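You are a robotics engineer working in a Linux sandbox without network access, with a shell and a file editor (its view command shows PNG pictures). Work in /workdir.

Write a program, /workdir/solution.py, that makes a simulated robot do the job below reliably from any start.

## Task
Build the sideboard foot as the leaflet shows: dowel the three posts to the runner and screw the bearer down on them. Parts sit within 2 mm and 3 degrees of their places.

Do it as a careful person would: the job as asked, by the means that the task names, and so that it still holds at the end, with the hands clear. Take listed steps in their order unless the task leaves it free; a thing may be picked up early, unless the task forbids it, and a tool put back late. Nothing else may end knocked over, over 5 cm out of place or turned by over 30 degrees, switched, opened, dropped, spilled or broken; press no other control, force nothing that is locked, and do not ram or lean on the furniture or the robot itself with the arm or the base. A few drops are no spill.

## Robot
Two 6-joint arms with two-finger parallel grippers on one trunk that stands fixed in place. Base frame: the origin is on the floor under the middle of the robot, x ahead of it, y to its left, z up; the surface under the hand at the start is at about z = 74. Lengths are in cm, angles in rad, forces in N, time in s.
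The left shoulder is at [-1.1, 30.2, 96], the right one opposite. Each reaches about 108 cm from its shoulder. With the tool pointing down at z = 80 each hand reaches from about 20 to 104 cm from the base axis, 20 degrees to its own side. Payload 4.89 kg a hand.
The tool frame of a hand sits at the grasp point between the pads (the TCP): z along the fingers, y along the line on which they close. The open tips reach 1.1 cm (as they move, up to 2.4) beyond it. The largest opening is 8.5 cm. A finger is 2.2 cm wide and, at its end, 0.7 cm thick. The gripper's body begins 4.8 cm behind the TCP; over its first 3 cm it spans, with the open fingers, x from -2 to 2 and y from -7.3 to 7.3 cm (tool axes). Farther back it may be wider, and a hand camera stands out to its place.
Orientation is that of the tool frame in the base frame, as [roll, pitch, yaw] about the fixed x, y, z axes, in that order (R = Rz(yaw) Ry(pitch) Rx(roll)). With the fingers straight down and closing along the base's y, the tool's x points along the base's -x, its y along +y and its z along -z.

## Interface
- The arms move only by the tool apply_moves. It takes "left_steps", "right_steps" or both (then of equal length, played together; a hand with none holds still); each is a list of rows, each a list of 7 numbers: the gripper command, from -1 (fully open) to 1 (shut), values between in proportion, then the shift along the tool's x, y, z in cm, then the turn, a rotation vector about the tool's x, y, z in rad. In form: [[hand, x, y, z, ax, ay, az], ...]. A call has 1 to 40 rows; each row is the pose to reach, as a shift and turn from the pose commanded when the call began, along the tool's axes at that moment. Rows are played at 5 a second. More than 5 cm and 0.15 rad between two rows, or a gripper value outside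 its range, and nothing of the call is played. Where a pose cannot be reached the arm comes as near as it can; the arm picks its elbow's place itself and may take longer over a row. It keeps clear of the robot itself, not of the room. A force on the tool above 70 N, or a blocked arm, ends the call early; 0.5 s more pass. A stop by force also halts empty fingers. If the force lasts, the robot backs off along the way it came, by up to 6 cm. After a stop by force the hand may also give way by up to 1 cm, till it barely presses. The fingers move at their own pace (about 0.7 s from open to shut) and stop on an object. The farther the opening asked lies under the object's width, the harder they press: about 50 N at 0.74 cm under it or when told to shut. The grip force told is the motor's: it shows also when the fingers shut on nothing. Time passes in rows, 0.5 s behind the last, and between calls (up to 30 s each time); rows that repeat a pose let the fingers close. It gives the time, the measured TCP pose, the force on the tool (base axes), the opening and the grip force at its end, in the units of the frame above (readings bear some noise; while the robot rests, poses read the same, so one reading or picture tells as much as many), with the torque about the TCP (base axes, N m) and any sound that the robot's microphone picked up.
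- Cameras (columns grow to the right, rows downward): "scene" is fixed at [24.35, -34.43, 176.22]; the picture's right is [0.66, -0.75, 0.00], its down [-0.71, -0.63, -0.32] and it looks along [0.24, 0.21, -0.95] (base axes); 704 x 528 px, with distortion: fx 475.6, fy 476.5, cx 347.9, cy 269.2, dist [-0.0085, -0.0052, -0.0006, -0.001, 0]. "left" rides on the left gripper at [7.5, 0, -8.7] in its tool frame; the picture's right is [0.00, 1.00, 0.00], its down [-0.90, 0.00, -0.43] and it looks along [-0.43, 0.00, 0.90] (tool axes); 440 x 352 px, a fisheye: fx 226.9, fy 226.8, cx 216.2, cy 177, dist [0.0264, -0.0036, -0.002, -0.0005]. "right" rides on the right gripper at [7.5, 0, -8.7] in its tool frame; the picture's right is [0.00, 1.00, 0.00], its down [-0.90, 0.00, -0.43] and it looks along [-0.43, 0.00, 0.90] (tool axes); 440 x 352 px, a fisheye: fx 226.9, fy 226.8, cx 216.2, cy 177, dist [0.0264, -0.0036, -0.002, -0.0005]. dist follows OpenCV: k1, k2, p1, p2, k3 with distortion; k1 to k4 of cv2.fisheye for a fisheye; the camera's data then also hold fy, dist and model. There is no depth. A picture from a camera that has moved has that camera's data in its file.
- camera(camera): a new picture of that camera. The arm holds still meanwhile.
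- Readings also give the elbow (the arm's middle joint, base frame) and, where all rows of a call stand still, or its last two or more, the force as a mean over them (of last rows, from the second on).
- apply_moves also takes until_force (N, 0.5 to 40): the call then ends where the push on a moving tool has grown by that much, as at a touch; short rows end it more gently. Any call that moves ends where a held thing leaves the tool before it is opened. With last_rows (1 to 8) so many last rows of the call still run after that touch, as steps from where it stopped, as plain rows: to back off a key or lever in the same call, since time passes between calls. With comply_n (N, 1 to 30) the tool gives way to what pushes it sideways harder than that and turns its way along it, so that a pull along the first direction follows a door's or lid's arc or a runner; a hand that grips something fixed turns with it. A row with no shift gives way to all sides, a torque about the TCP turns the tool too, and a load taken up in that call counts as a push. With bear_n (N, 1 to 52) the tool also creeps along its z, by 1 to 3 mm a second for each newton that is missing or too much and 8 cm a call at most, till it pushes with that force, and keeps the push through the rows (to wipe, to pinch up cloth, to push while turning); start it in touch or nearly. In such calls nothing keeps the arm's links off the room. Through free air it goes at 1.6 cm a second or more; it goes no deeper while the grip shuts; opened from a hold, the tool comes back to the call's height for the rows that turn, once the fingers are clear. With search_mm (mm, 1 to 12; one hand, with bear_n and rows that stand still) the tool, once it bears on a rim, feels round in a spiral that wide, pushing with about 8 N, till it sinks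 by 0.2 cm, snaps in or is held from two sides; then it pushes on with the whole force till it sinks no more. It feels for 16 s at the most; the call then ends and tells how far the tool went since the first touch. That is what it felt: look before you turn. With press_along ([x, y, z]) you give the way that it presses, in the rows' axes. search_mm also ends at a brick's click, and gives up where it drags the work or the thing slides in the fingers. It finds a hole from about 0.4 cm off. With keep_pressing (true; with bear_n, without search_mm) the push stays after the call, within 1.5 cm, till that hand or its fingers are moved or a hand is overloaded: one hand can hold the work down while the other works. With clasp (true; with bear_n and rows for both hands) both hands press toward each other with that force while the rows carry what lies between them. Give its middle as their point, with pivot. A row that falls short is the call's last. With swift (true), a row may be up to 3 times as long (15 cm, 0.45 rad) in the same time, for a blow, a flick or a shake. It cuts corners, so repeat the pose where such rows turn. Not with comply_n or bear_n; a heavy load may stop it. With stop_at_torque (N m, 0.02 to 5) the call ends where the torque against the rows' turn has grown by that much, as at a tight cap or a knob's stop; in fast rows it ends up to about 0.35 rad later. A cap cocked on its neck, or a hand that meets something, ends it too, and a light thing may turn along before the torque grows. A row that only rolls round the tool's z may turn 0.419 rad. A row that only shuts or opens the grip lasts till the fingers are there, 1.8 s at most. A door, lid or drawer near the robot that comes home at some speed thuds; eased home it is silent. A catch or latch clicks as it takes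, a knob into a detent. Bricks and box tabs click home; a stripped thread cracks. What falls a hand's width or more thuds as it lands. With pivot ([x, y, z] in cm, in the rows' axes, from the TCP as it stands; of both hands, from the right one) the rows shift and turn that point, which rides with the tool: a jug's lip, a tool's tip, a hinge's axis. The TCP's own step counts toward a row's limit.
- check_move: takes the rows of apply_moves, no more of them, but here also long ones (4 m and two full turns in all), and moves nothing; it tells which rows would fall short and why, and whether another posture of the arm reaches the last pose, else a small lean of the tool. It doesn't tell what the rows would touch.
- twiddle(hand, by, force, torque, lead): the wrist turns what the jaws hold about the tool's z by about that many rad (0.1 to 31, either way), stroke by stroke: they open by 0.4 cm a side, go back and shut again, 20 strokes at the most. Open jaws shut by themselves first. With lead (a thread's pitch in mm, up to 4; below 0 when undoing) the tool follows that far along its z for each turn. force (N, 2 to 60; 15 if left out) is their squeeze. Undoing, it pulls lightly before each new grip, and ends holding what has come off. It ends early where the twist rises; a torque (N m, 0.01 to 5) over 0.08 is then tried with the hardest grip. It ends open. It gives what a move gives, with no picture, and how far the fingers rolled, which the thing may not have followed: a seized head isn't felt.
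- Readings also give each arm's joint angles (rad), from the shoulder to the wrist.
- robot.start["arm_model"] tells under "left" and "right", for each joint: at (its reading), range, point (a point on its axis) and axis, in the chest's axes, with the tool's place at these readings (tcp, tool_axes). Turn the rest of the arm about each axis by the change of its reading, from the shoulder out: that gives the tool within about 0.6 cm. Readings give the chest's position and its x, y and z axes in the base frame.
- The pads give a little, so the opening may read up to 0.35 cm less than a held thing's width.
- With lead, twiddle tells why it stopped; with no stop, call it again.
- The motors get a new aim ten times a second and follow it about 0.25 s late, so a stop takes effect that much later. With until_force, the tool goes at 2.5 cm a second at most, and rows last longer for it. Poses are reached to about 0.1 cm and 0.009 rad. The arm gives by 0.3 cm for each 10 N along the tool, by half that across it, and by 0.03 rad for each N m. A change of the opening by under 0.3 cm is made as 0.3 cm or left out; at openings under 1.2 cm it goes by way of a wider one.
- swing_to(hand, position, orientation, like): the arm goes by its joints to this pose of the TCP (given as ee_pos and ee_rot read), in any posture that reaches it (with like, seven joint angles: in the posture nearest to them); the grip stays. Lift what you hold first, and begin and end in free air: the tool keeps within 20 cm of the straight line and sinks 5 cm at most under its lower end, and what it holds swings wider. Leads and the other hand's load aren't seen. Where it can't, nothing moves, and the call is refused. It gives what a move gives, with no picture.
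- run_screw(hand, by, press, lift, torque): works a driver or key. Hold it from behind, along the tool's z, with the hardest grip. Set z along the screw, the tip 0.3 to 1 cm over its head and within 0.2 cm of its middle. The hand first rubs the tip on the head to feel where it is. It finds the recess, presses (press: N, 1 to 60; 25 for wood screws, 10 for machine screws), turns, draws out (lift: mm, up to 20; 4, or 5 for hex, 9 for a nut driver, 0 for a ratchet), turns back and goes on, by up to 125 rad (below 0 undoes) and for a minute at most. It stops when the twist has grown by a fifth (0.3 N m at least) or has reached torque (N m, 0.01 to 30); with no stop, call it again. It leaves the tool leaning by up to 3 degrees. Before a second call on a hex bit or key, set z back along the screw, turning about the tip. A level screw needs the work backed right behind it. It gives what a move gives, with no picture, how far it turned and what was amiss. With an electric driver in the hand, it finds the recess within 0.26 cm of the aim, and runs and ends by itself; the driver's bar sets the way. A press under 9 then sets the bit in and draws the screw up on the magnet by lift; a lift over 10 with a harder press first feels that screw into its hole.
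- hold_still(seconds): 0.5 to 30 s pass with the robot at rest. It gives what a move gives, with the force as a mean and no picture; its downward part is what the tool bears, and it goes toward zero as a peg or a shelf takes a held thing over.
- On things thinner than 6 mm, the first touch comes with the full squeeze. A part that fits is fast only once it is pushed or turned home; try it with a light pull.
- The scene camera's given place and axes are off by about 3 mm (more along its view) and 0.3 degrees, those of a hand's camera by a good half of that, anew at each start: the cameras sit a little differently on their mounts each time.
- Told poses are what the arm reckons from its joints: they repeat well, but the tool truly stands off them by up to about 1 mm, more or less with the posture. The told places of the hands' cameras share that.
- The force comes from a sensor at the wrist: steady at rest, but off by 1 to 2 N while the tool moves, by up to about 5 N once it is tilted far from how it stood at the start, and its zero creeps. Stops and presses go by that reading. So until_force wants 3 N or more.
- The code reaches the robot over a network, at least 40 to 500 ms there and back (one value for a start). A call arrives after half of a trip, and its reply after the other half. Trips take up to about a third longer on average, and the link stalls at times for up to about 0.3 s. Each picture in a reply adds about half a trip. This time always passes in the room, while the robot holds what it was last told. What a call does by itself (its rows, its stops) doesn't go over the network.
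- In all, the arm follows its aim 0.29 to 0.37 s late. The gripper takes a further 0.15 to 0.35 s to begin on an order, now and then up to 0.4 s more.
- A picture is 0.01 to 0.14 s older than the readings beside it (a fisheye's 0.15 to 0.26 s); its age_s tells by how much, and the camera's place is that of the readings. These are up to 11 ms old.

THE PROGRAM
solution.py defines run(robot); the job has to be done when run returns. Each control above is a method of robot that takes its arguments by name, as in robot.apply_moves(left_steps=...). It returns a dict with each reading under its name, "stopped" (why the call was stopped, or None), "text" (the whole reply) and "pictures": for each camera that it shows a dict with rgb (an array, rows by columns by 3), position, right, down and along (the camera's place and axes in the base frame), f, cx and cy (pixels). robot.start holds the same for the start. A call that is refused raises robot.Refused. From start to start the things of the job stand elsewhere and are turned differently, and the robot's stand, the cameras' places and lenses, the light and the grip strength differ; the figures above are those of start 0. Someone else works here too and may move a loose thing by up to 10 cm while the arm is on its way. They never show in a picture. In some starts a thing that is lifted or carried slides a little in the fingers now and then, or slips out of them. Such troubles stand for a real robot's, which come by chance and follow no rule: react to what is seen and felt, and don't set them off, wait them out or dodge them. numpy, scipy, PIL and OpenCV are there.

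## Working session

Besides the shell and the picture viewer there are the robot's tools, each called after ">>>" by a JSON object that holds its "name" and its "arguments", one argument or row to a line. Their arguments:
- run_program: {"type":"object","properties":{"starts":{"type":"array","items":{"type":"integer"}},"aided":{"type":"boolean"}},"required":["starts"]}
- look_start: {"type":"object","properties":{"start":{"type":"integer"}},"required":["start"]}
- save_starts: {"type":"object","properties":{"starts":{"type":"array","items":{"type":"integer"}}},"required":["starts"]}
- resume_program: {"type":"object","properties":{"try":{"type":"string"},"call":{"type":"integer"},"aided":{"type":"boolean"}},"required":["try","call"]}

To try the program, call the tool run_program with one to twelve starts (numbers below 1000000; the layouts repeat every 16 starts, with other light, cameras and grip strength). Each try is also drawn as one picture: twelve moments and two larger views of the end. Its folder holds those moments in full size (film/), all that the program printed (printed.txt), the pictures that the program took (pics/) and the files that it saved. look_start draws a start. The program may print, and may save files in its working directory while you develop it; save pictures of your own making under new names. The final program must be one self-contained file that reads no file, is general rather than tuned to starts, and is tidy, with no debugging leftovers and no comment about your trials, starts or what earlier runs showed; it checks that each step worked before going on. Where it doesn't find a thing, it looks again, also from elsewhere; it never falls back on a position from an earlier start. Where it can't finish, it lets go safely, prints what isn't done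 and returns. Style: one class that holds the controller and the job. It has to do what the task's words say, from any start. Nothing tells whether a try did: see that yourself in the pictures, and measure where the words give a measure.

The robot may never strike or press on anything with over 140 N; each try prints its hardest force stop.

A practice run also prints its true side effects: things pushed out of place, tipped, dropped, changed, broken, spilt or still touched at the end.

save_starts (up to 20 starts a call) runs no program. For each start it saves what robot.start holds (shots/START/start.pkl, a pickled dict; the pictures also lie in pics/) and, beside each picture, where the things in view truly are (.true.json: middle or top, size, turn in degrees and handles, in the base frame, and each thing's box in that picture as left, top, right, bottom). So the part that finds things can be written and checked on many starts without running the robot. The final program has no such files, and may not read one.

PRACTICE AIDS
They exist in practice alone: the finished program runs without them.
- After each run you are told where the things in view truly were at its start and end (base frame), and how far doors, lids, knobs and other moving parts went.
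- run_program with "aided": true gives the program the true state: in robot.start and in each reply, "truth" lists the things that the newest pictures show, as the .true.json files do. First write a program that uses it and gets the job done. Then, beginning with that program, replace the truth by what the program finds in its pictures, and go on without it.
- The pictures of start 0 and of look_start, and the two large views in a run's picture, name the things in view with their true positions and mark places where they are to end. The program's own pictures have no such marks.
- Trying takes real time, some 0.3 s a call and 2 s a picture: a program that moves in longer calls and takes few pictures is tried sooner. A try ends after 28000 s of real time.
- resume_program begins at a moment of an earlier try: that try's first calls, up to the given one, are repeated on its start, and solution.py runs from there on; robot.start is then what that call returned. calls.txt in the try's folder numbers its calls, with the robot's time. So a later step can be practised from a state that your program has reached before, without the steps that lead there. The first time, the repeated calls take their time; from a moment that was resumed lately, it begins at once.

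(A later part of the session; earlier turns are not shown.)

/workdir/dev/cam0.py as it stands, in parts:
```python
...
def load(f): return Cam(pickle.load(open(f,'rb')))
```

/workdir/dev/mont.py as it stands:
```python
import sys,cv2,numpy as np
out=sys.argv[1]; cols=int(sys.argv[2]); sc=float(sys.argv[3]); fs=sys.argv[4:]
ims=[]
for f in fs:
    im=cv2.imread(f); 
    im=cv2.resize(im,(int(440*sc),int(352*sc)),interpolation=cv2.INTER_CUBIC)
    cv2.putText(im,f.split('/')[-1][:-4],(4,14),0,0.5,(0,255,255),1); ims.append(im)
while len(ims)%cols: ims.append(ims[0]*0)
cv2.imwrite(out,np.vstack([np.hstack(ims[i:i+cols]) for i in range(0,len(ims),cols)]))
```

View /workdir/pics/a.png

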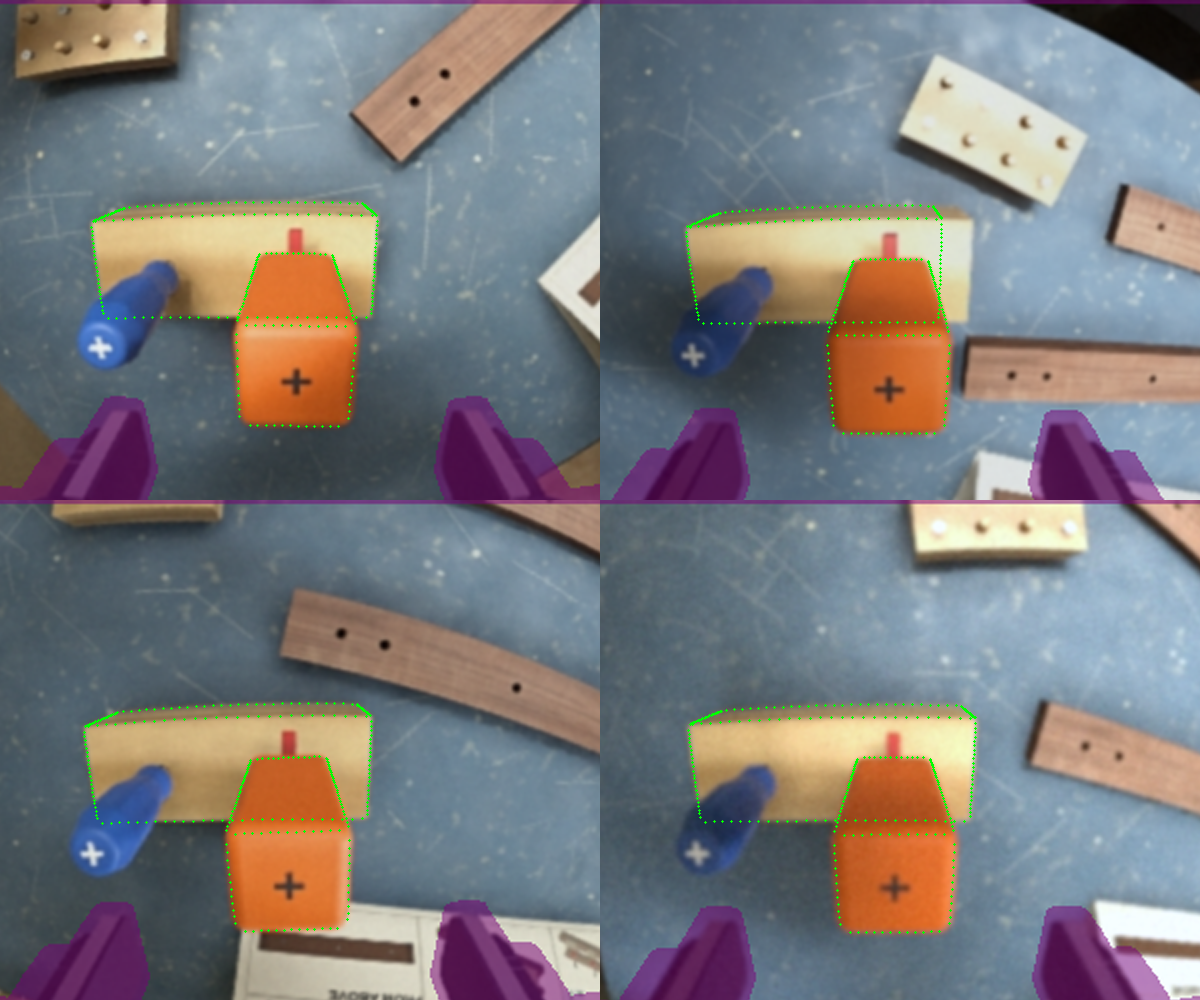

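```bash
cd /workdir; ls; ls dev runs; cat dev/a_vision.py
```

```text
dev
pics
runs
shots
solution.py
start0
dev:
a_vision.py
cal.pkl
cam0.py
m1.py
mont.py
t1.py
t2.py
t3.py
t4.py
tlib.py
x1.py
x2.py
x3.py
xlib.py
xlib2.py

runs:
002_start6
003_start5
004_start100
004_start101
004_start102
004_start103
004_start96
004_start97
004_start98
004_start99
005_start104
005_start105
005_start106
005_start108
005_start109
005_start111
"""Builds the sideboard foot: dowels and posts on the runner, the bearer screwed down on them.

Lengths are in cm, angles in rad, forces in N. A pose is a 4 x 4 matrix in the base frame. A part's
frame has its origin in the middle of its box, x along its length and z up.
"""
from itertools import product
from types import SimpleNamespace as Record

import cv2
import numpy as np
from scipy import ndimage
from scipy.optimize import least_squares
from scipy.spatial.transform import Rotation

BENCH = 74.0
BENCH_TINT = np.array([0.84, 1.0, 1.12])
AREA = (16.0, 84.0, -66.0, 46.0)

RUNNER = Record(name='runner', size=(36.0, 5.0, 2.6), top=2.6, hue=(8, 30),
                marks=(-14.1, -10.9, 0.0, 10.9, 14.1), mark_radius=0.38)
BEARER = Record(name='bearer', size=(33.0, 5.0, 1.8), top=1.8, hue=(8, 30), marks=(), mark_radius=0.0)
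WIDE = Record(name='wide post', size=(5.6, 3.6, 6.0), top=6.0, hue=None, marks=(0.0,), mark_radius=0.15)
NARROW = Record(name='narrow post', size=(4.0, 3.6, 6.0), top=6.0, hue=None, marks=(0.0,), mark_radius=0.15)
STAND = Record(name='stand', size=(12.0, 6.0, 3.9), top=3.9, hue=(30, 60), marks=(), mark_radius=0.0)


# ---------------------------------------------------------------------------------------- geometry

def pose(position=(0, 0, 0), turn=(0, 0, 0)):
    """The pose with this position and rotation vector."""
    out = np.eye(4)
    out[:3, :3] = Rotation.from_rotvec(turn).as_matrix()
    out[:3, 3] = position
    return out


def upright(x, y, z, yaw):
    return pose((x, y, z), (0, 0, yaw))


def inverse(frame):
    return np.linalg.inv(frame)


def carry(frame, points):
    """Points given in a frame, in that frame's parent."""
    return np.asarray(points, float) @ frame[:3, :3].T + frame[:3, 3]


def turn_of(frame):
    return Rotation.from_matrix(frame[:3, :3]).as_rotvec()


def yaw_of(frame):
    return np.arctan2(frame[1, 0], frame[0, 0])


def wrap(angle, period=2 * np.pi):
    return (angle + period / 2) % period - period / 2


def corners(size):
    return np.array(list(product((-0.5, 0.5), repeat=3))) * size


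def tip_reach(width):
    """How far the finger tips stand beyond the TCP at this opening."""
    return 2.4 - 5.7 * (1 - np.sqrt(1 - (width / 11.4 - 0.1) ** 2))


MOUNT = pose((7.5, 0, -8.7), (0, -0.4455, 0)) @ pose(turn=(0, 0, np.pi / 2))


# ---------------------------------------------------------------------------------------- pictures

def project(view, points, frame=None):
    """Pixels of base-frame points in a fisheye view."""
    frame = view.frame if frame is None else frame
    local = (np.asarray(points, float) - frame[:3, 3]) @ frame[:3, :3]
    radius = np.hypot(local[..., 0], local[..., 1]) + 1e-9
    angle = np.minimum(np.arctan2(radius, local[..., 2]), 1.5)
    bent = angle * np.polyval([*view.dist[::-1], 1.0], angle ** 2)
    return local[..., :2] * (bent / radius)[..., None] * view.focal + view.centre


def cast(view, pixels, height):
    """Where the rays through these pixels meet the level plane at this height."""
    flat = (np.asarray(pixels, float) - view.centre) / view.focal
    bent = np.hypot(flat[..., 0], flat[..., 1]) + 1e-9
    angle = bent
    for _ in range(5):
        angle = bent / np.polyval([*view.dist[::-1], 1.0], angle ** 2)
    rays = np.concatenate([flat * (np.sin(angle) / bent)[..., None], np.cos(angle)[..., None]], -1)
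    rays = rays @ view.frame[:3, :3].T
    return view.frame[:3, 3] + rays * ((height - view.frame[2, 3]) / rays[..., 2])[..., None]


def sample(image, pixels):
    """The image at these pixels, zero outside it."""
    grid = np.asarray(pixels, np.float32)
    rows = grid.reshape(-1, grid.shape[-2], 2)
    out = cv2.remap(image, rows[..., 0], rows[..., 1], cv2.INTER_LINEAR, borderMode=cv2.BORDER_CONSTANT)
    return out.reshape(grid.shape[:-1] + image.shape[2:])


def cover(view, mask, points, grow=2):
    """Clears the mask where a convex body with these corners is seen."""
    points = np.asarray(points, float)
    share = np.linspace(0, 1, 5)[:, None, None, None]
    filled = (points[:, None] * share + points[None] * (1 - share)).reshape(-1, 3)
    outline = cv2.convexHull(np.round(project(view, filled)).astype(np.int32))
    cv2.fillConvexPoly(mask, outline, 0)
    cv2.polylines(mask, [outline], True, 0, 2 * grow + 1)


def finger_boxes(width):
    """The gripper's fingers and links as (low corner, high corner) in the tool frame, for +y."""
    half, tip = width / 2, tip_reach(width)
    return [((-1.15, half, tip - 4.0), (1.15, half + 0.8, tip)),
            ((-0.9, half, tip - 6.0), (0.9, half + 1.7, tip - 1.6)),
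            ((-1.9, half * 0.8 + 0.2, tip - 7.5), (1.9, half + 3.6, tip - 4.6)),
            ((-1.9, 0.5 * half + 0.6, -9.0), (1.9, 7.5, tip - 6.0))]


def make_view(picture, width, mount_error):
    """A hand camera's picture with its corrected pose, colour maps and the mask of usable pixels."""
    told = np.eye(4)
    left, _, right = np.linalg.svd(np.array([picture['right'], picture['down'], picture['along']], float).T)
    told[:3, :3], told[:3, 3] = left @ right, picture['position']
    view = Record(told=told, frame=told @ mount_error, tool=told @ inverse(MOUNT),
                  dist=np.array(picture['dist'], float), centre=np.array([picture['cx'], picture['cy']]),
                  focal=np.array([picture['f'], picture['fy']]))
    rgb = cv2.GaussianBlur(picture['rgb'].astype(np.float32), (0, 0), 0.7)
    rows, columns = np.indices(rgb.shape[:2])
    usable = ((np.hypot(columns - view.centre[0], rows - view.centre[1]) < 1.04 * view.focal[0])
              & (rows < view.centre[1] + 0.52 * view.focal[1])).astype(np.uint8)
    usable[:2] = usable[:, :2] = usable[:, -2:] = 0
    for (low, high), side in product(finger_boxes(width), (1, -1)):
        cover(view, usable, carry(view.tool, np.array(list(product(*zip(low, high)))) * (1, side, 1)))
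    view.usable = usable.astype(np.float32)
    red, green, blue = rgb[usable > 0].T
    blueness = (blue - red) / (blue + red + 20)
    bench = np.median(rgb[usable > 0][blueness > 0.55 * np.percentile(blueness, 92)], axis=0)
    view.rgb = rgb * (BENCH_TINT * bench[1] / bench).astype(np.float32)
    view.light = np.log(rgb.mean(axis=2) + 8)
    view.warmth = (view.rgb[..., 0] - view.rgb[..., 2]) / (view.rgb[..., 0] + view.rgb[..., 2] + 20)
    glare = np.clip((rgb.min(axis=2) - 215) / 25, 0, 1)
    view.solid = np.maximum(np.clip((view.warmth + 0.105) / 0.06, 0, 1), glare)
    view.pale = view.solid * np.clip((0.17 - view.warmth) / 0.05, 0, 1)
    return view


def hue_of(rgb):
    """Hue in degrees and saturation of colours in the last axis."""
    red, green, blue = np.moveaxis(np.asarray(rgb, float), -1, 0)
    high, low = np.max(rgb, axis=-1), np.min(rgb, axis=-1)
    return np.degrees(np.arctan2(np.sqrt(3) * (green - blue), 2 * red - green - blue)), (high - low) / (high + 1)


# ---------------------------------------------------------------------------------------- fitting

def box_edges(size, eye):
    """Points on the box edges seen from the eye (box frame): place, direction, on the outline or not."""
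    size = np.asarray(size, float)
    points, directions, outline = [], [], []
    for axis in range(3):
        first, second = (axis + 1) % 3, (axis + 2) % 3
        for a, b in product((-1, 1), repeat=2):
            seen = [sign * eye[k] > size[k] / 2 for k, sign in ((first, a), (second, b))]
            if not any(seen):
                continue
            count = int(np.clip(size[axis] / 0.3, 4, 28))
            edge = np.zeros((count, 3))
            edge[:, axis] = np.linspace(-1, 1, count) * (size[axis] / 2 - min(0.35, size[axis] / 5))
            edge[:, first], edge[:, second] = a * size[first] / 2, b * size[second] / 2
            points.append(edge)
            directions.append(np.tile(np.eye(3)[axis], (count, 1)))
            outline.append(np.full(count, not all(seen)))
    return np.concatenate(points), np.concatenate(directions), np.concatenate(outline)


def peak(scores):
    """Sub-sample index and height of the highest value in each row, and whether it is a true peak."""
    best = np.argmax(scores, axis=1)
    inner = np.clip(best, 1, scores.shape[1] - 2)
    before, at, after = (scores[np.arange(len(best)), inner + k] for k in (-1, 0, 1))
    shift = 0.5 * (before - after) / np.minimum(before - 2 * at + after, -1e-9)
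    return inner + np.clip(shift, -0.5, 0.5), at, best == inner


def find_edges(view, usable, part, frame, reach):
    """Looks across the part's predicted edges, up to reach pixels away, for the real ones."""
    points, directions, outline = box_edges(part.size, carry(inverse(frame), view.frame[:3, 3]))
    pixels = project(view, carry(frame, points))
    along = project(view, carry(frame, points + 0.05 * directions)) - pixels
    length = np.linalg.norm(along, axis=1, keepdims=True)
    along /= length + 1e-9
    normals = along[:, ::-1] * (1, -1)
    inward = project(view, carry(frame, points * 0.98)) - pixels
    normals *= np.where(np.sum(normals * inward, axis=1) > 0, -1, 1)[:, None]
    steps = np.arange(-reach - 1, reach + 1.1, 0.5)
    grid = (pixels[:, None] + steps[:, None] * normals[:, None])[None] + \
        np.array([-1.5, 0, 1.5])[:, None, None, None] * along[:, None]
    seen = (sample(usable, grid[1])[:, np.abs(steps) <= 3] > 0.99).all(axis=1) & (length[:, 0] > 0.08)
    free = sample(usable, grid[1])[:, 2:-2] > 0.99
    solid = sample(view.solid, grid).mean(axis=0)
    if reach > 3:
        seen &= outline
        scores = (solid[:, :-4] - solid[:, 4:]) * (1 - 0.4 * np.abs(steps[2:-2]) / reach)
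        floor = 0.15
    else:
        colour = sample(view.rgb, grid).mean(axis=0)
        change = colour[:, 4:] - colour[:, :-4]
        change -= 0.6 * change.mean(axis=2, keepdims=True)
        scores = np.linalg.norm(change, axis=2) / (colour.mean(axis=(1, 2))[:, None] + 10)
        floor = 0.035
    index, height, true = peak(scores * free)
    offsets = steps[2] + 0.5 * index
    found = seen & true & (height > floor)
    return Record(points=points[found], normals=normals[found], weights=np.clip(height / floor / 3, 0.3, 1)[found],
                  pixels=(pixels + offsets[:, None] * normals)[found], sought=int(seen.sum()))


def find_mark(view, usable, frame, place, radius, reach):
    """The pixel of a dark round hole near this place of the frame's top plane, and its darkness."""
    step = 0.03
    line = np.arange(-int((reach + 2.2 * radius) / step), int((reach + 2.2 * radius) / step) + 1) * step
    patch = np.stack([*np.meshgrid(line, line, indexing='ij'), np.zeros((len(line),) * 2)], -1) + place
    pixels = project(view, carry(frame, patch))
    middle = len(line) // 2
    near = slice(middle - int(1.4 * radius / step), middle + int(1.4 * radius / step) + 1)
    if sample(usable, pixels[near, near]).min() < 0.99:
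        return None, 0.0
    light = sample(view.light, pixels)
    level = np.median(light)
    dark = np.clip(level - light, -0.2, 0.75) * (sample(usable, pixels) > 0.99)
    score = cv2.GaussianBlur(dark, (0, 0), 0.6 * radius / step) - cv2.GaussianBlur(dark, (0, 0), 1.4 * radius / step)
    window = np.hypot(*np.meshgrid(line, line)) <= reach
    row, column = np.unravel_index(np.argmax(np.where(window, score, -1)), score.shape)
    if np.hypot(line[row], line[column]) > reach - 1.5 * step:
        return None, 0.0
    shift = [peak(np.array([cut]))[0][0] - 1 for cut in (score[row - 1:row + 2, column], score[row, column - 1:column + 2])]
    spot = np.add(place, (line[row] + step * shift[0], line[column] + step * shift[1], 0))
    return project(view, carry(frame, spot)), float(score[row, column])


def observe(view, usable, part, frame, reach, marks):
    """The edge points and holes of a part found in a view, as constraints along pixel directions."""
    seen = find_edges(view, usable, part, frame, reach)
    seen.edges, seen.marks = len(seen.points), []
    for x in marks if reach <= 4 else ():
        place = np.array([x, 0, part.size[2] / 2])
        pixel, darkness = find_mark(view, usable, frame, place, part.mark_radius, 0.45)
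        if darkness > 0.33 * part.mark_radius:
            seen.marks.append(x)
            seen.points = np.vstack([seen.points, place, place])
            seen.normals = np.vstack([seen.normals, np.eye(2)])
            seen.pixels = np.vstack([seen.pixels, pixel, pixel])
            seen.weights = np.append(seen.weights, [16 * part.mark_radius] * 2)
    return seen


def misfit(view, seen, frame, camera=None):
    return np.sum((project(view, carry(frame, seen.points), camera) - seen.pixels) * seen.normals, axis=1)


def soften(errors, scale):
    """Residuals whose squares sum to a Cauchy loss."""
    return np.sign(errors) * scale * np.sqrt(np.log1p((errors / scale) ** 2))


def masks_for(views, others):
    """Each view's usable pixels without those covered by the other (size, pose) boxes."""
    masks = []
    for view in views:
        mask = view.usable.copy()
        for size, frame in others:
            cover(view, mask, carry(frame, corners(size)))
        masks.append(mask)
    return masks


ON_BENCH = (3.0, 3.0, 0, 0, 0, 0.5)


def fit(views, part, start, slack=ON_BENCH, reaches=(10, 6, 4, 2.5, 2), others=(), marks=None):
    """Refines a part's pose. slack is the prior's spread along and about the part's axes; 0 is fixed.

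    The result's quality is the share of the edge points in view that lie where the pose puts them.
    """
    free = np.flatnonzero(slack)
    masks = masks_for(views, others)

    def placed(values):
        change = np.zeros(6)
        change[free] = values
        return start @ pose(change[:3], change[3:])

    values = np.zeros(len(free))
    for reach in reaches:
        seen = [observe(view, mask, part, placed(values), reach, part.marks if marks is None else marks)
                for view, mask in zip(views, masks)]

        def residuals(trial):
            frame = placed(trial)
            return np.concatenate([s.weights * soften(misfit(v, s, frame), max(0.7, reach / 4))
                                   for v, s in zip(views, seen)] + [trial / np.asarray(slack)[free]])

        values = least_squares(residuals, values, method='lm', max_nfev=40).x
    frame = placed(values)
    good = sum(np.sum(np.abs(misfit(v, s, frame)[:s.edges]) < 1.2) for v, s in zip(views, seen))
    sought = sum(s.sought for s in seen)
    return Record(part=part, frame=frame, quality=good / max(sought, 20), sought=sought,
                  marks={x for s in seen for x in s.marks})


def calibrate(views, start):
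    """The camera's error on its mount, from views of the runner's holes with the hand turned differently."""
    values = np.zeros(9)
    spread = np.array([0.15, 0.15, 0.15, 0.004, 0.004, 0.004, 2, 2, 0.2])

    def unpack(trial):
        return pose(trial[:3], trial[3:6]), start @ upright(trial[6], trial[7], 0, trial[8])

    for reach in (6, 4, 3, 2):
        error, frame = unpack(values)
        for view in views:
            view.frame = view.told @ error
        seen = [observe(view, view.usable, RUNNER, frame, reach, RUNNER.marks) for view in views]

        def residuals(trial):
            error, frame = unpack(trial)
            return np.concatenate([s.weights * soften(misfit(v, s, frame, v.told @ error), max(0.7, reach / 4))
                                   for v, s in zip(views, seen)] + [trial / spread])

        values = least_squares(residuals, values, method='lm', x_scale=spread).x
    error, frame = unpack(values)
    errors = np.concatenate([misfit(v, s, frame, v.told @ error)[s.edges:] for v, s in zip(views, seen)])
    return error, frame, errors


# ---------------------------------------------------------------------------------------- searching

def plan_grid(step, area=AREA):
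    return np.stack(np.meshgrid(np.arange(area[0], area[1], step), np.arange(area[2], area[3], step),
                                indexing='ij'), -1)


def hull(views, grid, height, layer='solid'):
    """How surely no view sees the bench through each point of a level grid, and how many views see it."""
    points = np.dstack([grid, np.full(grid.shape[:2], height)])
    solid, count = np.ones(grid.shape[:2], np.float32), np.zeros(grid.shape[:2])
    for view in views:
        pixels = project(view, points)
        usable = sample(view.usable, pixels) > 0.99
        solid = np.where(usable, np.minimum(solid, sample(getattr(view, layer), pixels)), solid)
        count += usable
    return solid * (count > 0), count


def candidates(views, part, count, area=AREA):
    """Poses at which the views show an outline like that of the part's top, best first."""
    step, gap, rim = 0.25, 0.4, 1.2
    grid = plan_grid(step, area)
    solid, seen = hull(views, grid, BENCH + part.top - 0.1, 'solid' if part.hue else 'pale')
    solid[seen == 0] = 0.6
    length, width = part.size[:2]
    half = int((np.hypot(length, width) / 2 + rim) / step) + 2
    x, y = np.meshgrid(*[np.arange(-half, half + 1) * step] * 2, indexing='ij')
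    best, yaws = np.zeros_like(solid), np.zeros_like(solid)
    for yaw in np.arange(-np.pi, 0, min(0.13, 0.9 / length)):
        along = np.abs(x * np.cos(yaw) + y * np.sin(yaw)) - length / 2
        across = np.abs(y * np.cos(yaw) - x * np.sin(yaw)) - width / 2
        zones = [(0.7, (along < 0) & (across < 0)),
                 (0.3, (along < 0) & (along > -0.8) & (across < 0)),
                 (-0.45, (along > gap) & (along < rim) & (across < 0)),
                 (-0.45, (across > gap) & (across < rim) & (along < 0))]
        kernel = sum(weight * zone / zone.sum() for weight, zone in zones)
        score = cv2.filter2D(solid, -1, kernel.astype(np.float32), borderType=cv2.BORDER_REPLICATE)
        yaws[score > best] = yaw
        best = np.maximum(best, score)
    found = []
    while len(found) < count and best.max() > 0.45:
        cell = np.unravel_index(np.argmax(best), best.shape)
        found.append(upright(*grid[cell], BENCH + part.top - part.size[2] / 2, yaws[cell]))
        best[np.linalg.norm(grid - grid[cell], axis=2) < max(3.0, length / 5)] = 0
    return found


def top_colour(views, part, frame):
    """The median colour of a part's top over the views."""
    spots = np.array(list(product(np.linspace(-0.4, 0.4, 9), np.linspace(-0.35, 0.35, 5), [0.5]))) * part.size
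    colours = [np.zeros((0, 3))]
    for view in views:
        pixels = project(view, carry(frame, spots))
        colours.append(sample(view.rgb, pixels)[sample(view.usable, pixels) > 0.99])
    colours = np.concatenate(colours)
    return np.median(colours, axis=0) if len(colours) else np.zeros(3)
```

```bash
cd /workdir; cat dev/xlib.py dev/xlib2.py dev/x3.py; cat dev/tlib.py; cat dev/t4.py; cat dev/t1.py
```

```text
import numpy as np, cv2, pickle, json, time
from scipy.spatial.transform import Rotation as Rot

def Rz(a): return Rot.from_euler('z', a).as_matrix()
def Ry(a): return Rot.from_euler('y', a).as_matrix()
def Rx(a): return Rot.from_euler('x', a).as_matrix()
DOWN = np.diag([-1., 1., -1.])
def down(yaw=0., pitch=0.): return Rz(yaw) @ Ry(pitch) @ DOWN
def gcmd(w): return float(np.clip(1 - 2 * w / 8.5, -1, 1))

class X:
    def __init__(s, robot):
        s.r = robot; s.last = robot.start; s.grip = {'left': -1., 'right': -1.}; s.n = 0; s.log = []
        for h in s.grip:
            if robot.start[h+'_grip_force'] > 5: s.grip[h] = 1.
    def pose(s, h):
        return np.array(s.last[h + '_ee_pos'], float), Rot.from_euler('xyz', s.last[h + '_ee_rot']).as_matrix()
    def note(s, res, tag='', h=None):
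        s.last = res
        if h:
            print(tag, 't', res['t'], h, res[h+'_ee_pos'], res[h+'_ee_rot'], 'F', res[h+'_ft_force'], 'T', res[h+'_ft_torque'], 'w', res[h+'_width'], 'g', res[h+'_grip_force'], 'stop', res['stopped'], list(res.get('pictures', {})))
        return res
    def move(s, h, p, R=None, w=None, step=4., hold=0, tag='move', **kw):
        p0, R0 = s.pose(h)
        if R is None: R = R0
        if w is not None: s.grip[h] = gcmd(w)
        d = R0.T @ (np.array(p, float) - p0); rv = Rot.from_matrix(R0.T @ R).as_rotvec()
        n = int(max(1, np.ceil(np.linalg.norm(d) / step), np.ceil(np.linalg.norm(rv) / 0.13)))
        rows = [[s.grip[h], *map(float, d * (i + 1) / n), *map(float, rv * (i + 1) / n)] for i in range(n)]
        rows += [rows[-1]] * hold
        return s.note(s.r.apply_moves(**{h + '_steps': rows}, **kw), tag, h)
    def rows(s, h, rows, tag='rows', **kw):
        return s.note(s.r.apply_moves(**{h + '_steps': [[s.grip[h], *map(float, r)] for r in rows]}, **kw), tag, h)
    def jaw(s, h, w, n=3):
        s.grip[h] = gcmd(w)
        return s.rows(h, [[0] * 6] * n, tag='jaw')
    def pic(s, c, name):
        res = s.r.camera(camera=c)
        d = dict(res['pictures'][c]); d['res'] = {k: v for k, v in res.items() if k != 'pictures'}
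        if c + '_ee_pos' in res: s.last = res
        pickle.dump(d, open(f'{name}.pkl', 'wb'))
        cv2.imwrite(f'{name}.png', d['rgb'][..., ::-1])
        return res
    def truth(s, name, res=None):
        return [t for t in (res or s.r.start)['truth']['things' ] if t['name'].startswith(name)] if isinstance((res or s.r.start)['truth'], dict) else [t for t in (res or s.r.start)['truth'] if t['name'].startswith(name)]
    def look(s, h, target, dist, yaw=0., pitch=0.):
        R = down(yaw, pitch)
        along = R @ np.array([-0.43, 0, 0.903])
        return s.move(h, np.array(target) - dist * along - R @ np.array([7.5, 0, -8.7]), R, hold=2)
class Y(X):
    """tracks the commanded pose"""
    def __init__(s, robot):
        super().__init__(robot); s.cmd = {h: X.pose(s, h) for h in s.grip}
    def note(s, res, tag='', h=None):
        s.last = res
        if h:
            p, R = X.pose(s, h); pc, Rc = s.cmd[h]
            print(f"{tag:8s} t{res['t']} {h[0]}", res[h+'_ee_pos'], 'e', np.round(p - pc, 2), np.round(Rot.from_matrix(R @ Rc.T).as_rotvec() * 1000).astype(int), 'F', res[h+'_ft_force'], 'T', res[h+'_ft_torque'], 'w', res[h+'_width'], 'g', res[h+'_grip_force'], res['stopped'] or '')
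            for l in res['text'].split('\n'):
                if not l.startswith(('t:', 'left_', 'right_', 'chest', 'left joints', 'right joints')) or 'mean' in l: print('      |', l)
        return res
    def move(s, h, p, R=None, w=None, step=4., hold=0, tag='move', **kw):
        p0, R0 = s.cmd[h]
        if R is None: R = R0
        if w is not None: s.grip[h] = gcmd(w)
        d = R0.T @ (np.array(p, float) - p0); rv = Rot.from_matrix(R0.T @ R).as_rotvec()
        n = int(max(1, np.ceil(np.linalg.norm(d) / step), np.ceil(np.linalg.norm(rv) / 0.13)))
        rows = [[s.grip[h], *map(float, d * (i + 1) / n), *map(float, rv * (i + 1) / n)] for i in range(n)]
        rows += [rows[-1]] * hold
        s.cmd[h] = (np.array(p, float), R)
        res = s.note(s.r.apply_moves(**{h + '_steps': rows}, **kw), tag, h)
        if res['stopped'] or 'bear_n' in kw: s.sync(h)
        return res
    def sync(s, h): s.cmd[h] = X.pose(s, h)
    def rel(s, h, d, **kw): return s.move(h, s.cmd[h][0] + np.array(d, float), **kw)
    def fine(s, h, p, R, n=2):
        for i in range(n):
            pm, Rm = X.pose(s, h); pc, Rc = s.cmd[h]
            s.move(h, pc + np.array(p) - pm, R @ Rm.T @ Rc, hold=1, tag='fine')
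            pm, Rm = X.pose(s, h); print('      fine err', np.round(pm - p, 2), np.round(Rot.from_matrix(Rm @ R.T).as_rotvec() * 1000))
def run(robot):
    x = Y(robot); x.note = lambda res, tag='', h=None: (setattr(x, 'last', res), res['stopped'] and print(tag, res['stopped']), res)[-1]
    T = {}
    def pic(h, name):
        r = x.pic(h, name)
        for t in r['truth']:
            if t['name'] != 'wide post': T[t['name']] = t
        json.dump(r['truth'], open(name + '.truth', 'w'))
        return r
    for t in robot.start['truth']: T[t['name']] = t
    for h in ('left', 'right'): x.move(h, [*x.cmd[h][0][:2], 107], down())
    x.move('left', [40, 18, 106], down(), hold=2); r = pic('left', 'sL1')
    x.move('right', [40, -28, 106], down(), hold=2); pic('right', 'sR1')
    x.move('right', [56, -42, 108], down(), hold=2); pic('right', 'sR2')
    x.move('left', [56, 6, 108], down(), hold=2); pic('left', 'sL2')
    posts = [t for t in r['truth'] if t['name'].endswith(' post') and t['centre'][1] < 36]
    x.move('left', [48, 12, 98], down())
    for i, t in enumerate(posts):
        x.move('left', [*t['centre'][:2], 88], down(), hold=2); pic('left', f'post{i}')
    def ax(n):
        t = T[n]; a = np.radians(t['yaw']); return np.array(t['centre']), np.array([np.cos(a), np.sin(a), 0]), a + np.pi / 2
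    c, u, yr = ax('foot bearer'); x.move('left', [c[0] + 2, c[1], 88], down(yr), hold=2); pic('left', 'bearer')
    c, u, yr = ax('foot runner')
    for i, (k, dy, z) in enumerate([(0, 0, 86), (-9, 1.1, 84), (-9, -1.1, 84)]):
        p = c + k * u; x.move('left', [p[0], p[1], z], down(yr + dy), hold=2); pic('left', f'runL{i}')
    x.move('left', [40, 35, 104], down())
    t = T['electric cross screwdriver']; a = np.radians(t['yaw'] + 90)
    x.move('right', [*t['centre'][:2], 108], down(a))
    x.move('right', [*t['centre'][:2], 101], down(a), hold=2); pic('right', 'drv')
    c, u, yr = ax('foot runner')
    x.move('right', [c[0] - 2, c[1], 104], down(yr))
    for i, (k, dy, z) in enumerate([(0, 0, 86), (-9, 1.1, 84), (-9, -1.1, 84)]):
        p = c + k * u; x.move('right', [p[0], p[1], z], down(yr + dy), hold=2); pic('right', f'runR{i}')
    x.move('right', [35, -5, 104], down())
    ds = [t for t in robot.start['truth'] if t['name'] in ('wooden dowel', 'wood screw')]
    if ds:
        S = np.mean([t['centre'] for t in ds], 0); a = np.radians(ds[0]['yaw'] + 90)
        x.move('right', [S[0] - 2, S[1], 104], down(a), w=3)
        x.move('right', [S[0] - 1, S[1], 87], down(a), hold=2); pic('right', 'stand0')
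        x.move('right', [S[0] + 0.5, S[1], 83.5], down(a), hold=2); pic('right', 'stand1')
import sys,pickle,json,glob,time,os
exec(open('/workdir/dev/a_vision.py').read())
np.set_printoptions(precision=3,suppress=True,linewidth=170)
def V(f,w=8.5,err=np.eye(4)): return make_view(pickle.load(open(f,'rb')),w,err)
def draw(view,items,sc=2):
    im=np.clip(view.rgb,0,255).astype(np.uint8)[...,::-1].copy(); im[view.usable==0]=im[view.usable==0]//2+np.array([60,0,60],np.uint8)
    im=cv2.resize(im,None,fx=sc,fy=sc,interpolation=cv2.INTER_CUBIC)
    for part,frame in items:
        p,_,_=box_edges(part.size,carry(inverse(frame),view.frame[:3,3]))
        for q in (project(view,carry(frame,p))+.5)*sc-.5: cv2.circle(im,tuple(np.round(q).astype(int)),1,(0,255,0),-1)
    return im
def sheet(ims,cols,out='/workdir/pics/a.png'):
    ims=list(ims)
    while len(ims)%cols: ims.append(ims[0]*0)
    cv2.imwrite(out,np.vstack([np.hstack(ims[i:i+cols]) for i in range(0,len(ims),cols)]))
DIRS=sorted(glob.glob('/workdir/runs/00[45]_start*'),key=lambda d:int(d.split('start')[1]))
def truths(d):
    T={}
    for f in glob.glob(d+'/*.truth'):
        for t in json.load(open(f)): T[(t['name'],round(t['centre'][0]),round(t['centre'][1]))]=t
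    return list(T.values())
exec(open('/workdir/dev/tlib.py').read())
CAL=pickle.load(open('/workdir/dev/cal.pkl','rb'))
def fitsize(vs,size,top,xy,yaw,fixbottom=True,reaches=(6,4,2.5,2,2)):
    x=np.array([*xy,yaw,*size,top],float); x0=x.copy()
    def un(x): 
        sz=np.array([x[3],x[4],x[6]-74 if fixbottom else x[5]]); return sz,upright(x[0],x[1],x[6]-sz[2]/2,x[2])
    for reach in reaches:
        sz,f=un(x); part=Record(size=sz,marks=())
        seen=[find_edges(v,v.usable,part,f,reach) for v in vs]
        def res(y):
            s2,f2=un(y); return np.concatenate([s.weights*soften(np.sum((project(v,carry(f2,s.points/sz*s2))-s.pixels)*s.normals,1),.7) for v,s in zip(vs,seen)]+[(y-x0)/1.0])
        x=least_squares(res,x).x
    return x,un(x)
ims=[]; S=[];Dv=[];B=[]
for d in DIRS:
    T=truths(d); g=lambda n:[t for t in T if t['name']==n][0]
    t=g('screw stand'); vs=[V(f'{d}/stand{i}.pkl',3,CAL[d,'R']) for i in range(2)]+[V(f'{d}/sR1.pkl',8.5,CAL[d,'R'])]
    x,(sz,f)=fitsize(vs,(12,6,3.9),77.9,t['centre'][:2],np.radians(t['yaw'])); S.append([*(x[:2]-t['centre'][:2]),*sz])
    t=g('electric cross screwdriver'); vs=[V(f'{d}/{n}.pkl',8.5,CAL[d,'R']) for n in ('drv','sR1','sR2')]
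    x,(sz,f)=fitsize(vs,(4.2,4.2,10),96.6,t['centre'][:2],np.radians(t['yaw']),False,(3,3,2.5,2)); Dv.append([*(x[:2]-t['centre'][:2]),*sz,x[6]])
    a=np.radians(t['yaw']); c=np.array(t['centre'][:2])+4.2*np.array([np.cos(a),np.sin(a)])
    x2,(sz2,f2)=fitsize(vs,(16,6,7),81,c,a); B.append([*(carry(inverse(f),f2[:3,3])[:2]),*sz2])
    if d[-2:] in('98','04','11','03'): ims.append(draw(vs[0],[(Record(size=sz),f),(Record(size=sz2),f2)])[:500,140:740])
for n,A in (('stand',S),('drv',Dv),('block',B)): print(n,np.median(A,0),np.std(A,0))
for d in DIRS:
    T=[t for t in truths(d) if t['name'].endswith(' post') and t['centre'][1]<36]; s=d[-3:]
    sv=[V(f'{d}/{n}.pkl',8.5,CAL[d,n[1]]) for n in ('sL1','sL2','sR1','sR2')]
    for i in range(3):
        v=V(f'{d}/post{i}.pkl',8.5,CAL[d,'L']); t=min(T,key=lambda t:np.linalg.norm(t['centre'][:2]-v.tool[:2,3]))
        c=min(candidates(sv,WIDE,8)+candidates(sv,NARROW,8),key=lambda c:np.linalg.norm(c[:2,3]-t['centre'][:2]))
        rs=[fit([v,*sv[:2]],p,c@pose(turn=(0,0,a)),reaches=(8,6,4,2.5,2)) for p in (WIDE,NARROW) for a in (0,np.pi/2)]
        r=max(rs,key=lambda r:r.quality)
        s+=f" | {t['name'][:1]}{r.part.name[:1]} {' '.join(f'{r.quality:.2f}' for r in rs)} m{len(r.marks)} e{np.linalg.norm(r.frame[:2,3]-t['centre'][:2]):.2f}"
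    print(s)
sheet(ims,2)
exec(open('/workdir/dev/tlib.py').read())
for d in DIRS:
    vs=[V(f'{d}/{n}.pkl') for n in ('sL1','sL2','sR1','sR2')]; T=truths(d); t0=time.time(); out=[]
    for part,n in ((RUNNER,3),(BEARER,3),(STAND,5),(WIDE,7),(NARROW,7)):
        s=part.name[:4]+':'
        for c in candidates(vs,part,n):
            r=fit(vs,part,c,reaches=(5,4,2.5,2)); h,sa=hue_of(top_colour(vs,part,r.frame))
            near=min(T,key=lambda t:np.hypot(*(np.array(t['centre'][:2])-r.frame[:2,3])))
            e=np.hypot(*(np.array(near['centre'][:2])-r.frame[:2,3]))
            ok=part.name in near['name'] and e<1
            if ok or r.quality>0.68: s+=f" {'*' if ok else near['name'][:6]}q{r.quality:.2f},e{e:.1f},h{h:.0f}"
        out.append(s)
    print(d[-3:],f'{time.time()-t0:.0f}s',' | '.join(out))
sheet([draw(V(DIRS[3]+'/sL1.pkl'),[],1),draw(V(DIRS[3]+'/stand1.pkl',3.0),[],1),draw(V('/workdir/runs/003_start5/d0e.pkl',.8),[],1),draw(V('/workdir/runs/002_start6/post3.pkl',5.6),[],1)],4)
```

View /workdir/start0/pics/000_scene.png

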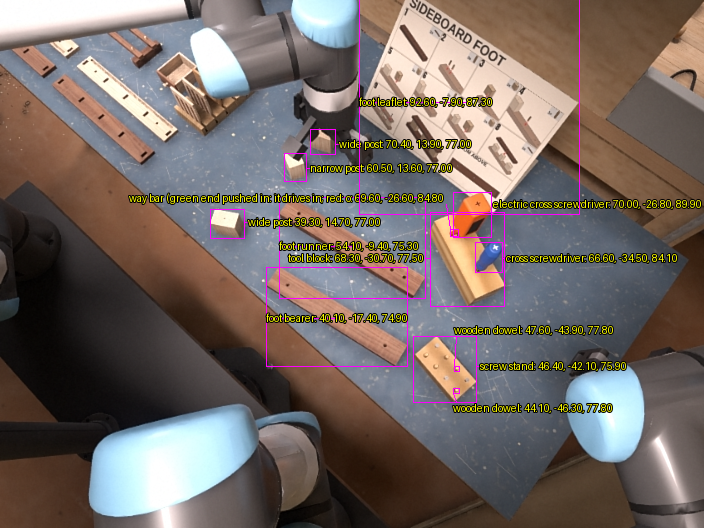

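```bash
cd /workdir; ls runs/002_start6 runs/003_start5 runs/004_start96; cat shots/0/pics/000_scene.true.json | python3 -c "
import json,sys
d=json.load(sys.stdin)
d=d['things'] if isinstance(d,dict) else d
for t in d: print(t)
"
```

```text
runs/002_start6:
bearer0.pkl
bearer0.png
bearer1.pkl
bearer1.png
bearer2.pkl
bearer2.png
calls.txt
drv0.pkl
drv0.png
drv1.pkl
drv1.png
film
film.png
leaf0.pkl
leaf0.png
leaf1.pkl
leaf1.png
leaf2.pkl
leaf2.png
leaf3.pkl
leaf3.png
pics
post0.pkl
post0.png
post1.pkl
post1.png
post2.pkl
post2.png
post3.pkl
post3.png
printed.txt
runner0.pkl
runner0.png
runner1.pkl
runner1.png
runner2.pkl
runner2.png
sc.pkl
sc.png
solution.py
stand0.pkl
stand0.png
stand1.pkl
stand1.png
stand2.pkl
stand2.png
under.pkl
under.png

runs/003_start5:
cal0.pkl
cal0.png
cal1.pkl
cal1.png
cal2.pkl
cal2.png
cal3.pkl
cal3.png
cal4.pkl
cal4.png
cal5.pkl
cal5.png
cal6.pkl
cal6.png
calls.txt
d0a.pkl
d0a.png
d0b.pkl
d0b.png
d0c.pkl
d0c.png
d0d.pkl
d0d.png
d0e.pkl
d0e.png
d0f.pkl
d0f.png
d0g.pkl
d0g.png
d0h.pkl
d0h.png
d0i.pkl
d0i.png
d0j.pkl
d0j.png
d1a.pkl
d1a.png
d1b.pkl
d1b.png
d1c.pkl
d1c.png
d1d.pkl
d1d.png
d1e.pkl
d1e.png
d1f.pkl
d1f.png
d1g.pkl
d1g.png
d1h.pkl
d1h.png
d1i.pkl
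d1i.png
d1j.pkl
d1j.png
film
film.png
p0.pkl
p0.png
p1.pkl
p1.png
p2.pkl
p2.png
pics
printed.txt
solution.py

runs/004_start96:
bearer.pkl
bearer.png
bearer.truth
calls.txt
drv.pkl
drv.png
drv.truth
film
film.png
pics
post0.pkl
post0.png
post0.truth
post1.pkl
post1.png
post1.truth
post2.pkl
post2.png
post2.truth
printed.txt
runL0.pkl
runL0.png
runL0.truth
runL1.pkl
runL1.png
runL1.truth
runL2.pkl
runL2.png
runL2.truth
runR0.pkl
runR0.png
runR0.truth
runR1.pkl
runR1.png
runR1.truth
runR2.pkl
runR2.png
runR2.truth
sL1.pkl
sL1.png
sL1.truth
sL2.pkl
sL2.png
sL2.truth
sR1.pkl
sR1.png
sR1.truth
sR2.pkl
sR2.png
sR2.truth
solution.py
stand0.pkl
stand0.png
stand0.truth
stand1.pkl
stand1.png
stand1.truth
{'name': 'foot runner', 'centre': [54.1, -9.4, 75.3], 'size': [36.0, 5.0, 2.6], 'yaw': -82.0, 'tilt': 180, 'foot_top_z': [74.0, 76.6], 'box': [279, 197, 425, 298]}
{'name': 'wide post', 'centre': [39.3, 14.7, 77.0], 'size': [6.0, 5.6, 3.6], 'yaw': -159.0, 'tilt': 90, 'foot_top_z': [74.0, 80.0], 'box': [210, 209, 244, 238]}
{'name': 'narrow post', 'centre': [60.5, 13.6, 77.0], 'size': [6.0, 4.0, 3.6], 'yaw': 122.0, 'tilt': 90, 'foot_top_z': [74.0, 80.0], 'box': [284, 153, 306, 181]}
{'name': 'wide post', 'centre': [70.4, 13.9, 77.0], 'size': [6.0, 5.6, 3.6], 'yaw': -167.0, 'tilt': 90, 'foot_top_z': [74.0, 80.0], 'box': [310, 129, 335, 154]}
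{'name': 'foot bearer', 'centre': [40.1, -17.4, 74.9], 'size': [33.0, 5.0, 1.8], 'yaw': -81.0, 'tilt': 180, 'foot_top_z': [74.0, 75.8], 'box': [266, 267, 407, 366]}
{'name': 'wooden dowel', 'centre': [45.6, -37.5, 77.8], 'size': [0.8, 0.8, 3.0], 'yaw': -99.0, 'tilt': 0, 'foot_top_z': [76.3, 79.3]}
{'name': 'wooden dowel', 'centre': [45.2, -40.4, 77.8], 'size': [0.8, 0.8, 3.0], 'yaw': -99.0, 'tilt': 0, 'foot_top_z': [76.3, 79.3]}
{'name': 'wooden dowel', 'centre': [44.1, -46.3, 77.8], 'size': [0.8, 0.8, 3.0], 'yaw': -99.0, 'tilt': 0, 'foot_top_z': [76.3, 79.3], 'box': [453, 388, 459, 393]}
{'name': 'wooden dowel', 'centre': [48.1, -40.9, 77.8], 'size': [0.8, 0.8, 3.0], 'yaw': -99.0, 'tilt': 0, 'foot_top_z': [76.3, 79.3]}
{'name': 'wooden dowel', 'centre': [47.6, -43.9, 77.8], 'size': [0.8, 0.8, 3.0], 'yaw': -99.0, 'tilt': 0, 'foot_top_z': [76.3, 79.3], 'box': [454, 366, 459, 371]}
{'name': 'electric cross screwdriver', 'centre': [70.0, -26.8, 89.9], 'size': [4.2, 4.2, 13.4], 'yaw': -115.0, 'tilt': 0, 'foot_top_z': [83.2, 96.6], 'box': [453, 192, 491, 237]}
{'name': 'way bar (green end pushed in: it drives in; red: o', 'centre': [69.6, -26.6, 84.8], 'moves': 'slides', 'axis': [-0.91, 0.42, -0.01], 'now': 0.5, 'shut_open': [-0.5, 0.5], 'box': [450, 229, 458, 236]}
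{'name': 'cross screwdriver', 'centre': [66.6, -34.5, 84.1], 'size': [3.2, 2.8, 19.0], 'yaw': -115.0, 'tilt': 1, 'foot_top_z': [74.6, 93.6], 'box': [475, 242, 502, 272]}
{'name': 'screw stand', 'centre': [46.4, -42.1, 75.9], 'size': [12.0, 6.0, 3.9], 'yaw': -99.0, 'tilt': 0, 'foot_top_z': [74.0, 77.9], 'box': [413, 336, 476, 402]}
{'name': 'tool block', 'centre': [68.3, -30.7, 77.5], 'size': [19.0, 7.0, 7.0], 'yaw': -115.0, 'tilt': 0, 'foot_top_z': [74.0, 81.0], 'box': [430, 212, 504, 306]}
{'name': 'foot leaflet', 'centre': [92.6, -7.9, 87.3], 'size': [42.0, 19.3, 26.5], 'yaw': -90.0, 'tilt': 0, 'foot_top_z': [74.0, 100.5], 'box': [359, -4, 579, 214]}
```

```bash
cd /workdir; python3 dev/mont.py pics/a.png 2 2 runs/002_start6/leaf0.png runs/002_start6/leaf1.png runs/002_start6/leaf2.png runs/002_start6/leaf3.png; python3 dev/mont.py pics/b.png 2 2 runs/002_start6/drv0.png runs/002_start6/drv1.png runs/002_start6/post2.png runs/002_start6/post3.png
```

```text
(no output)
```

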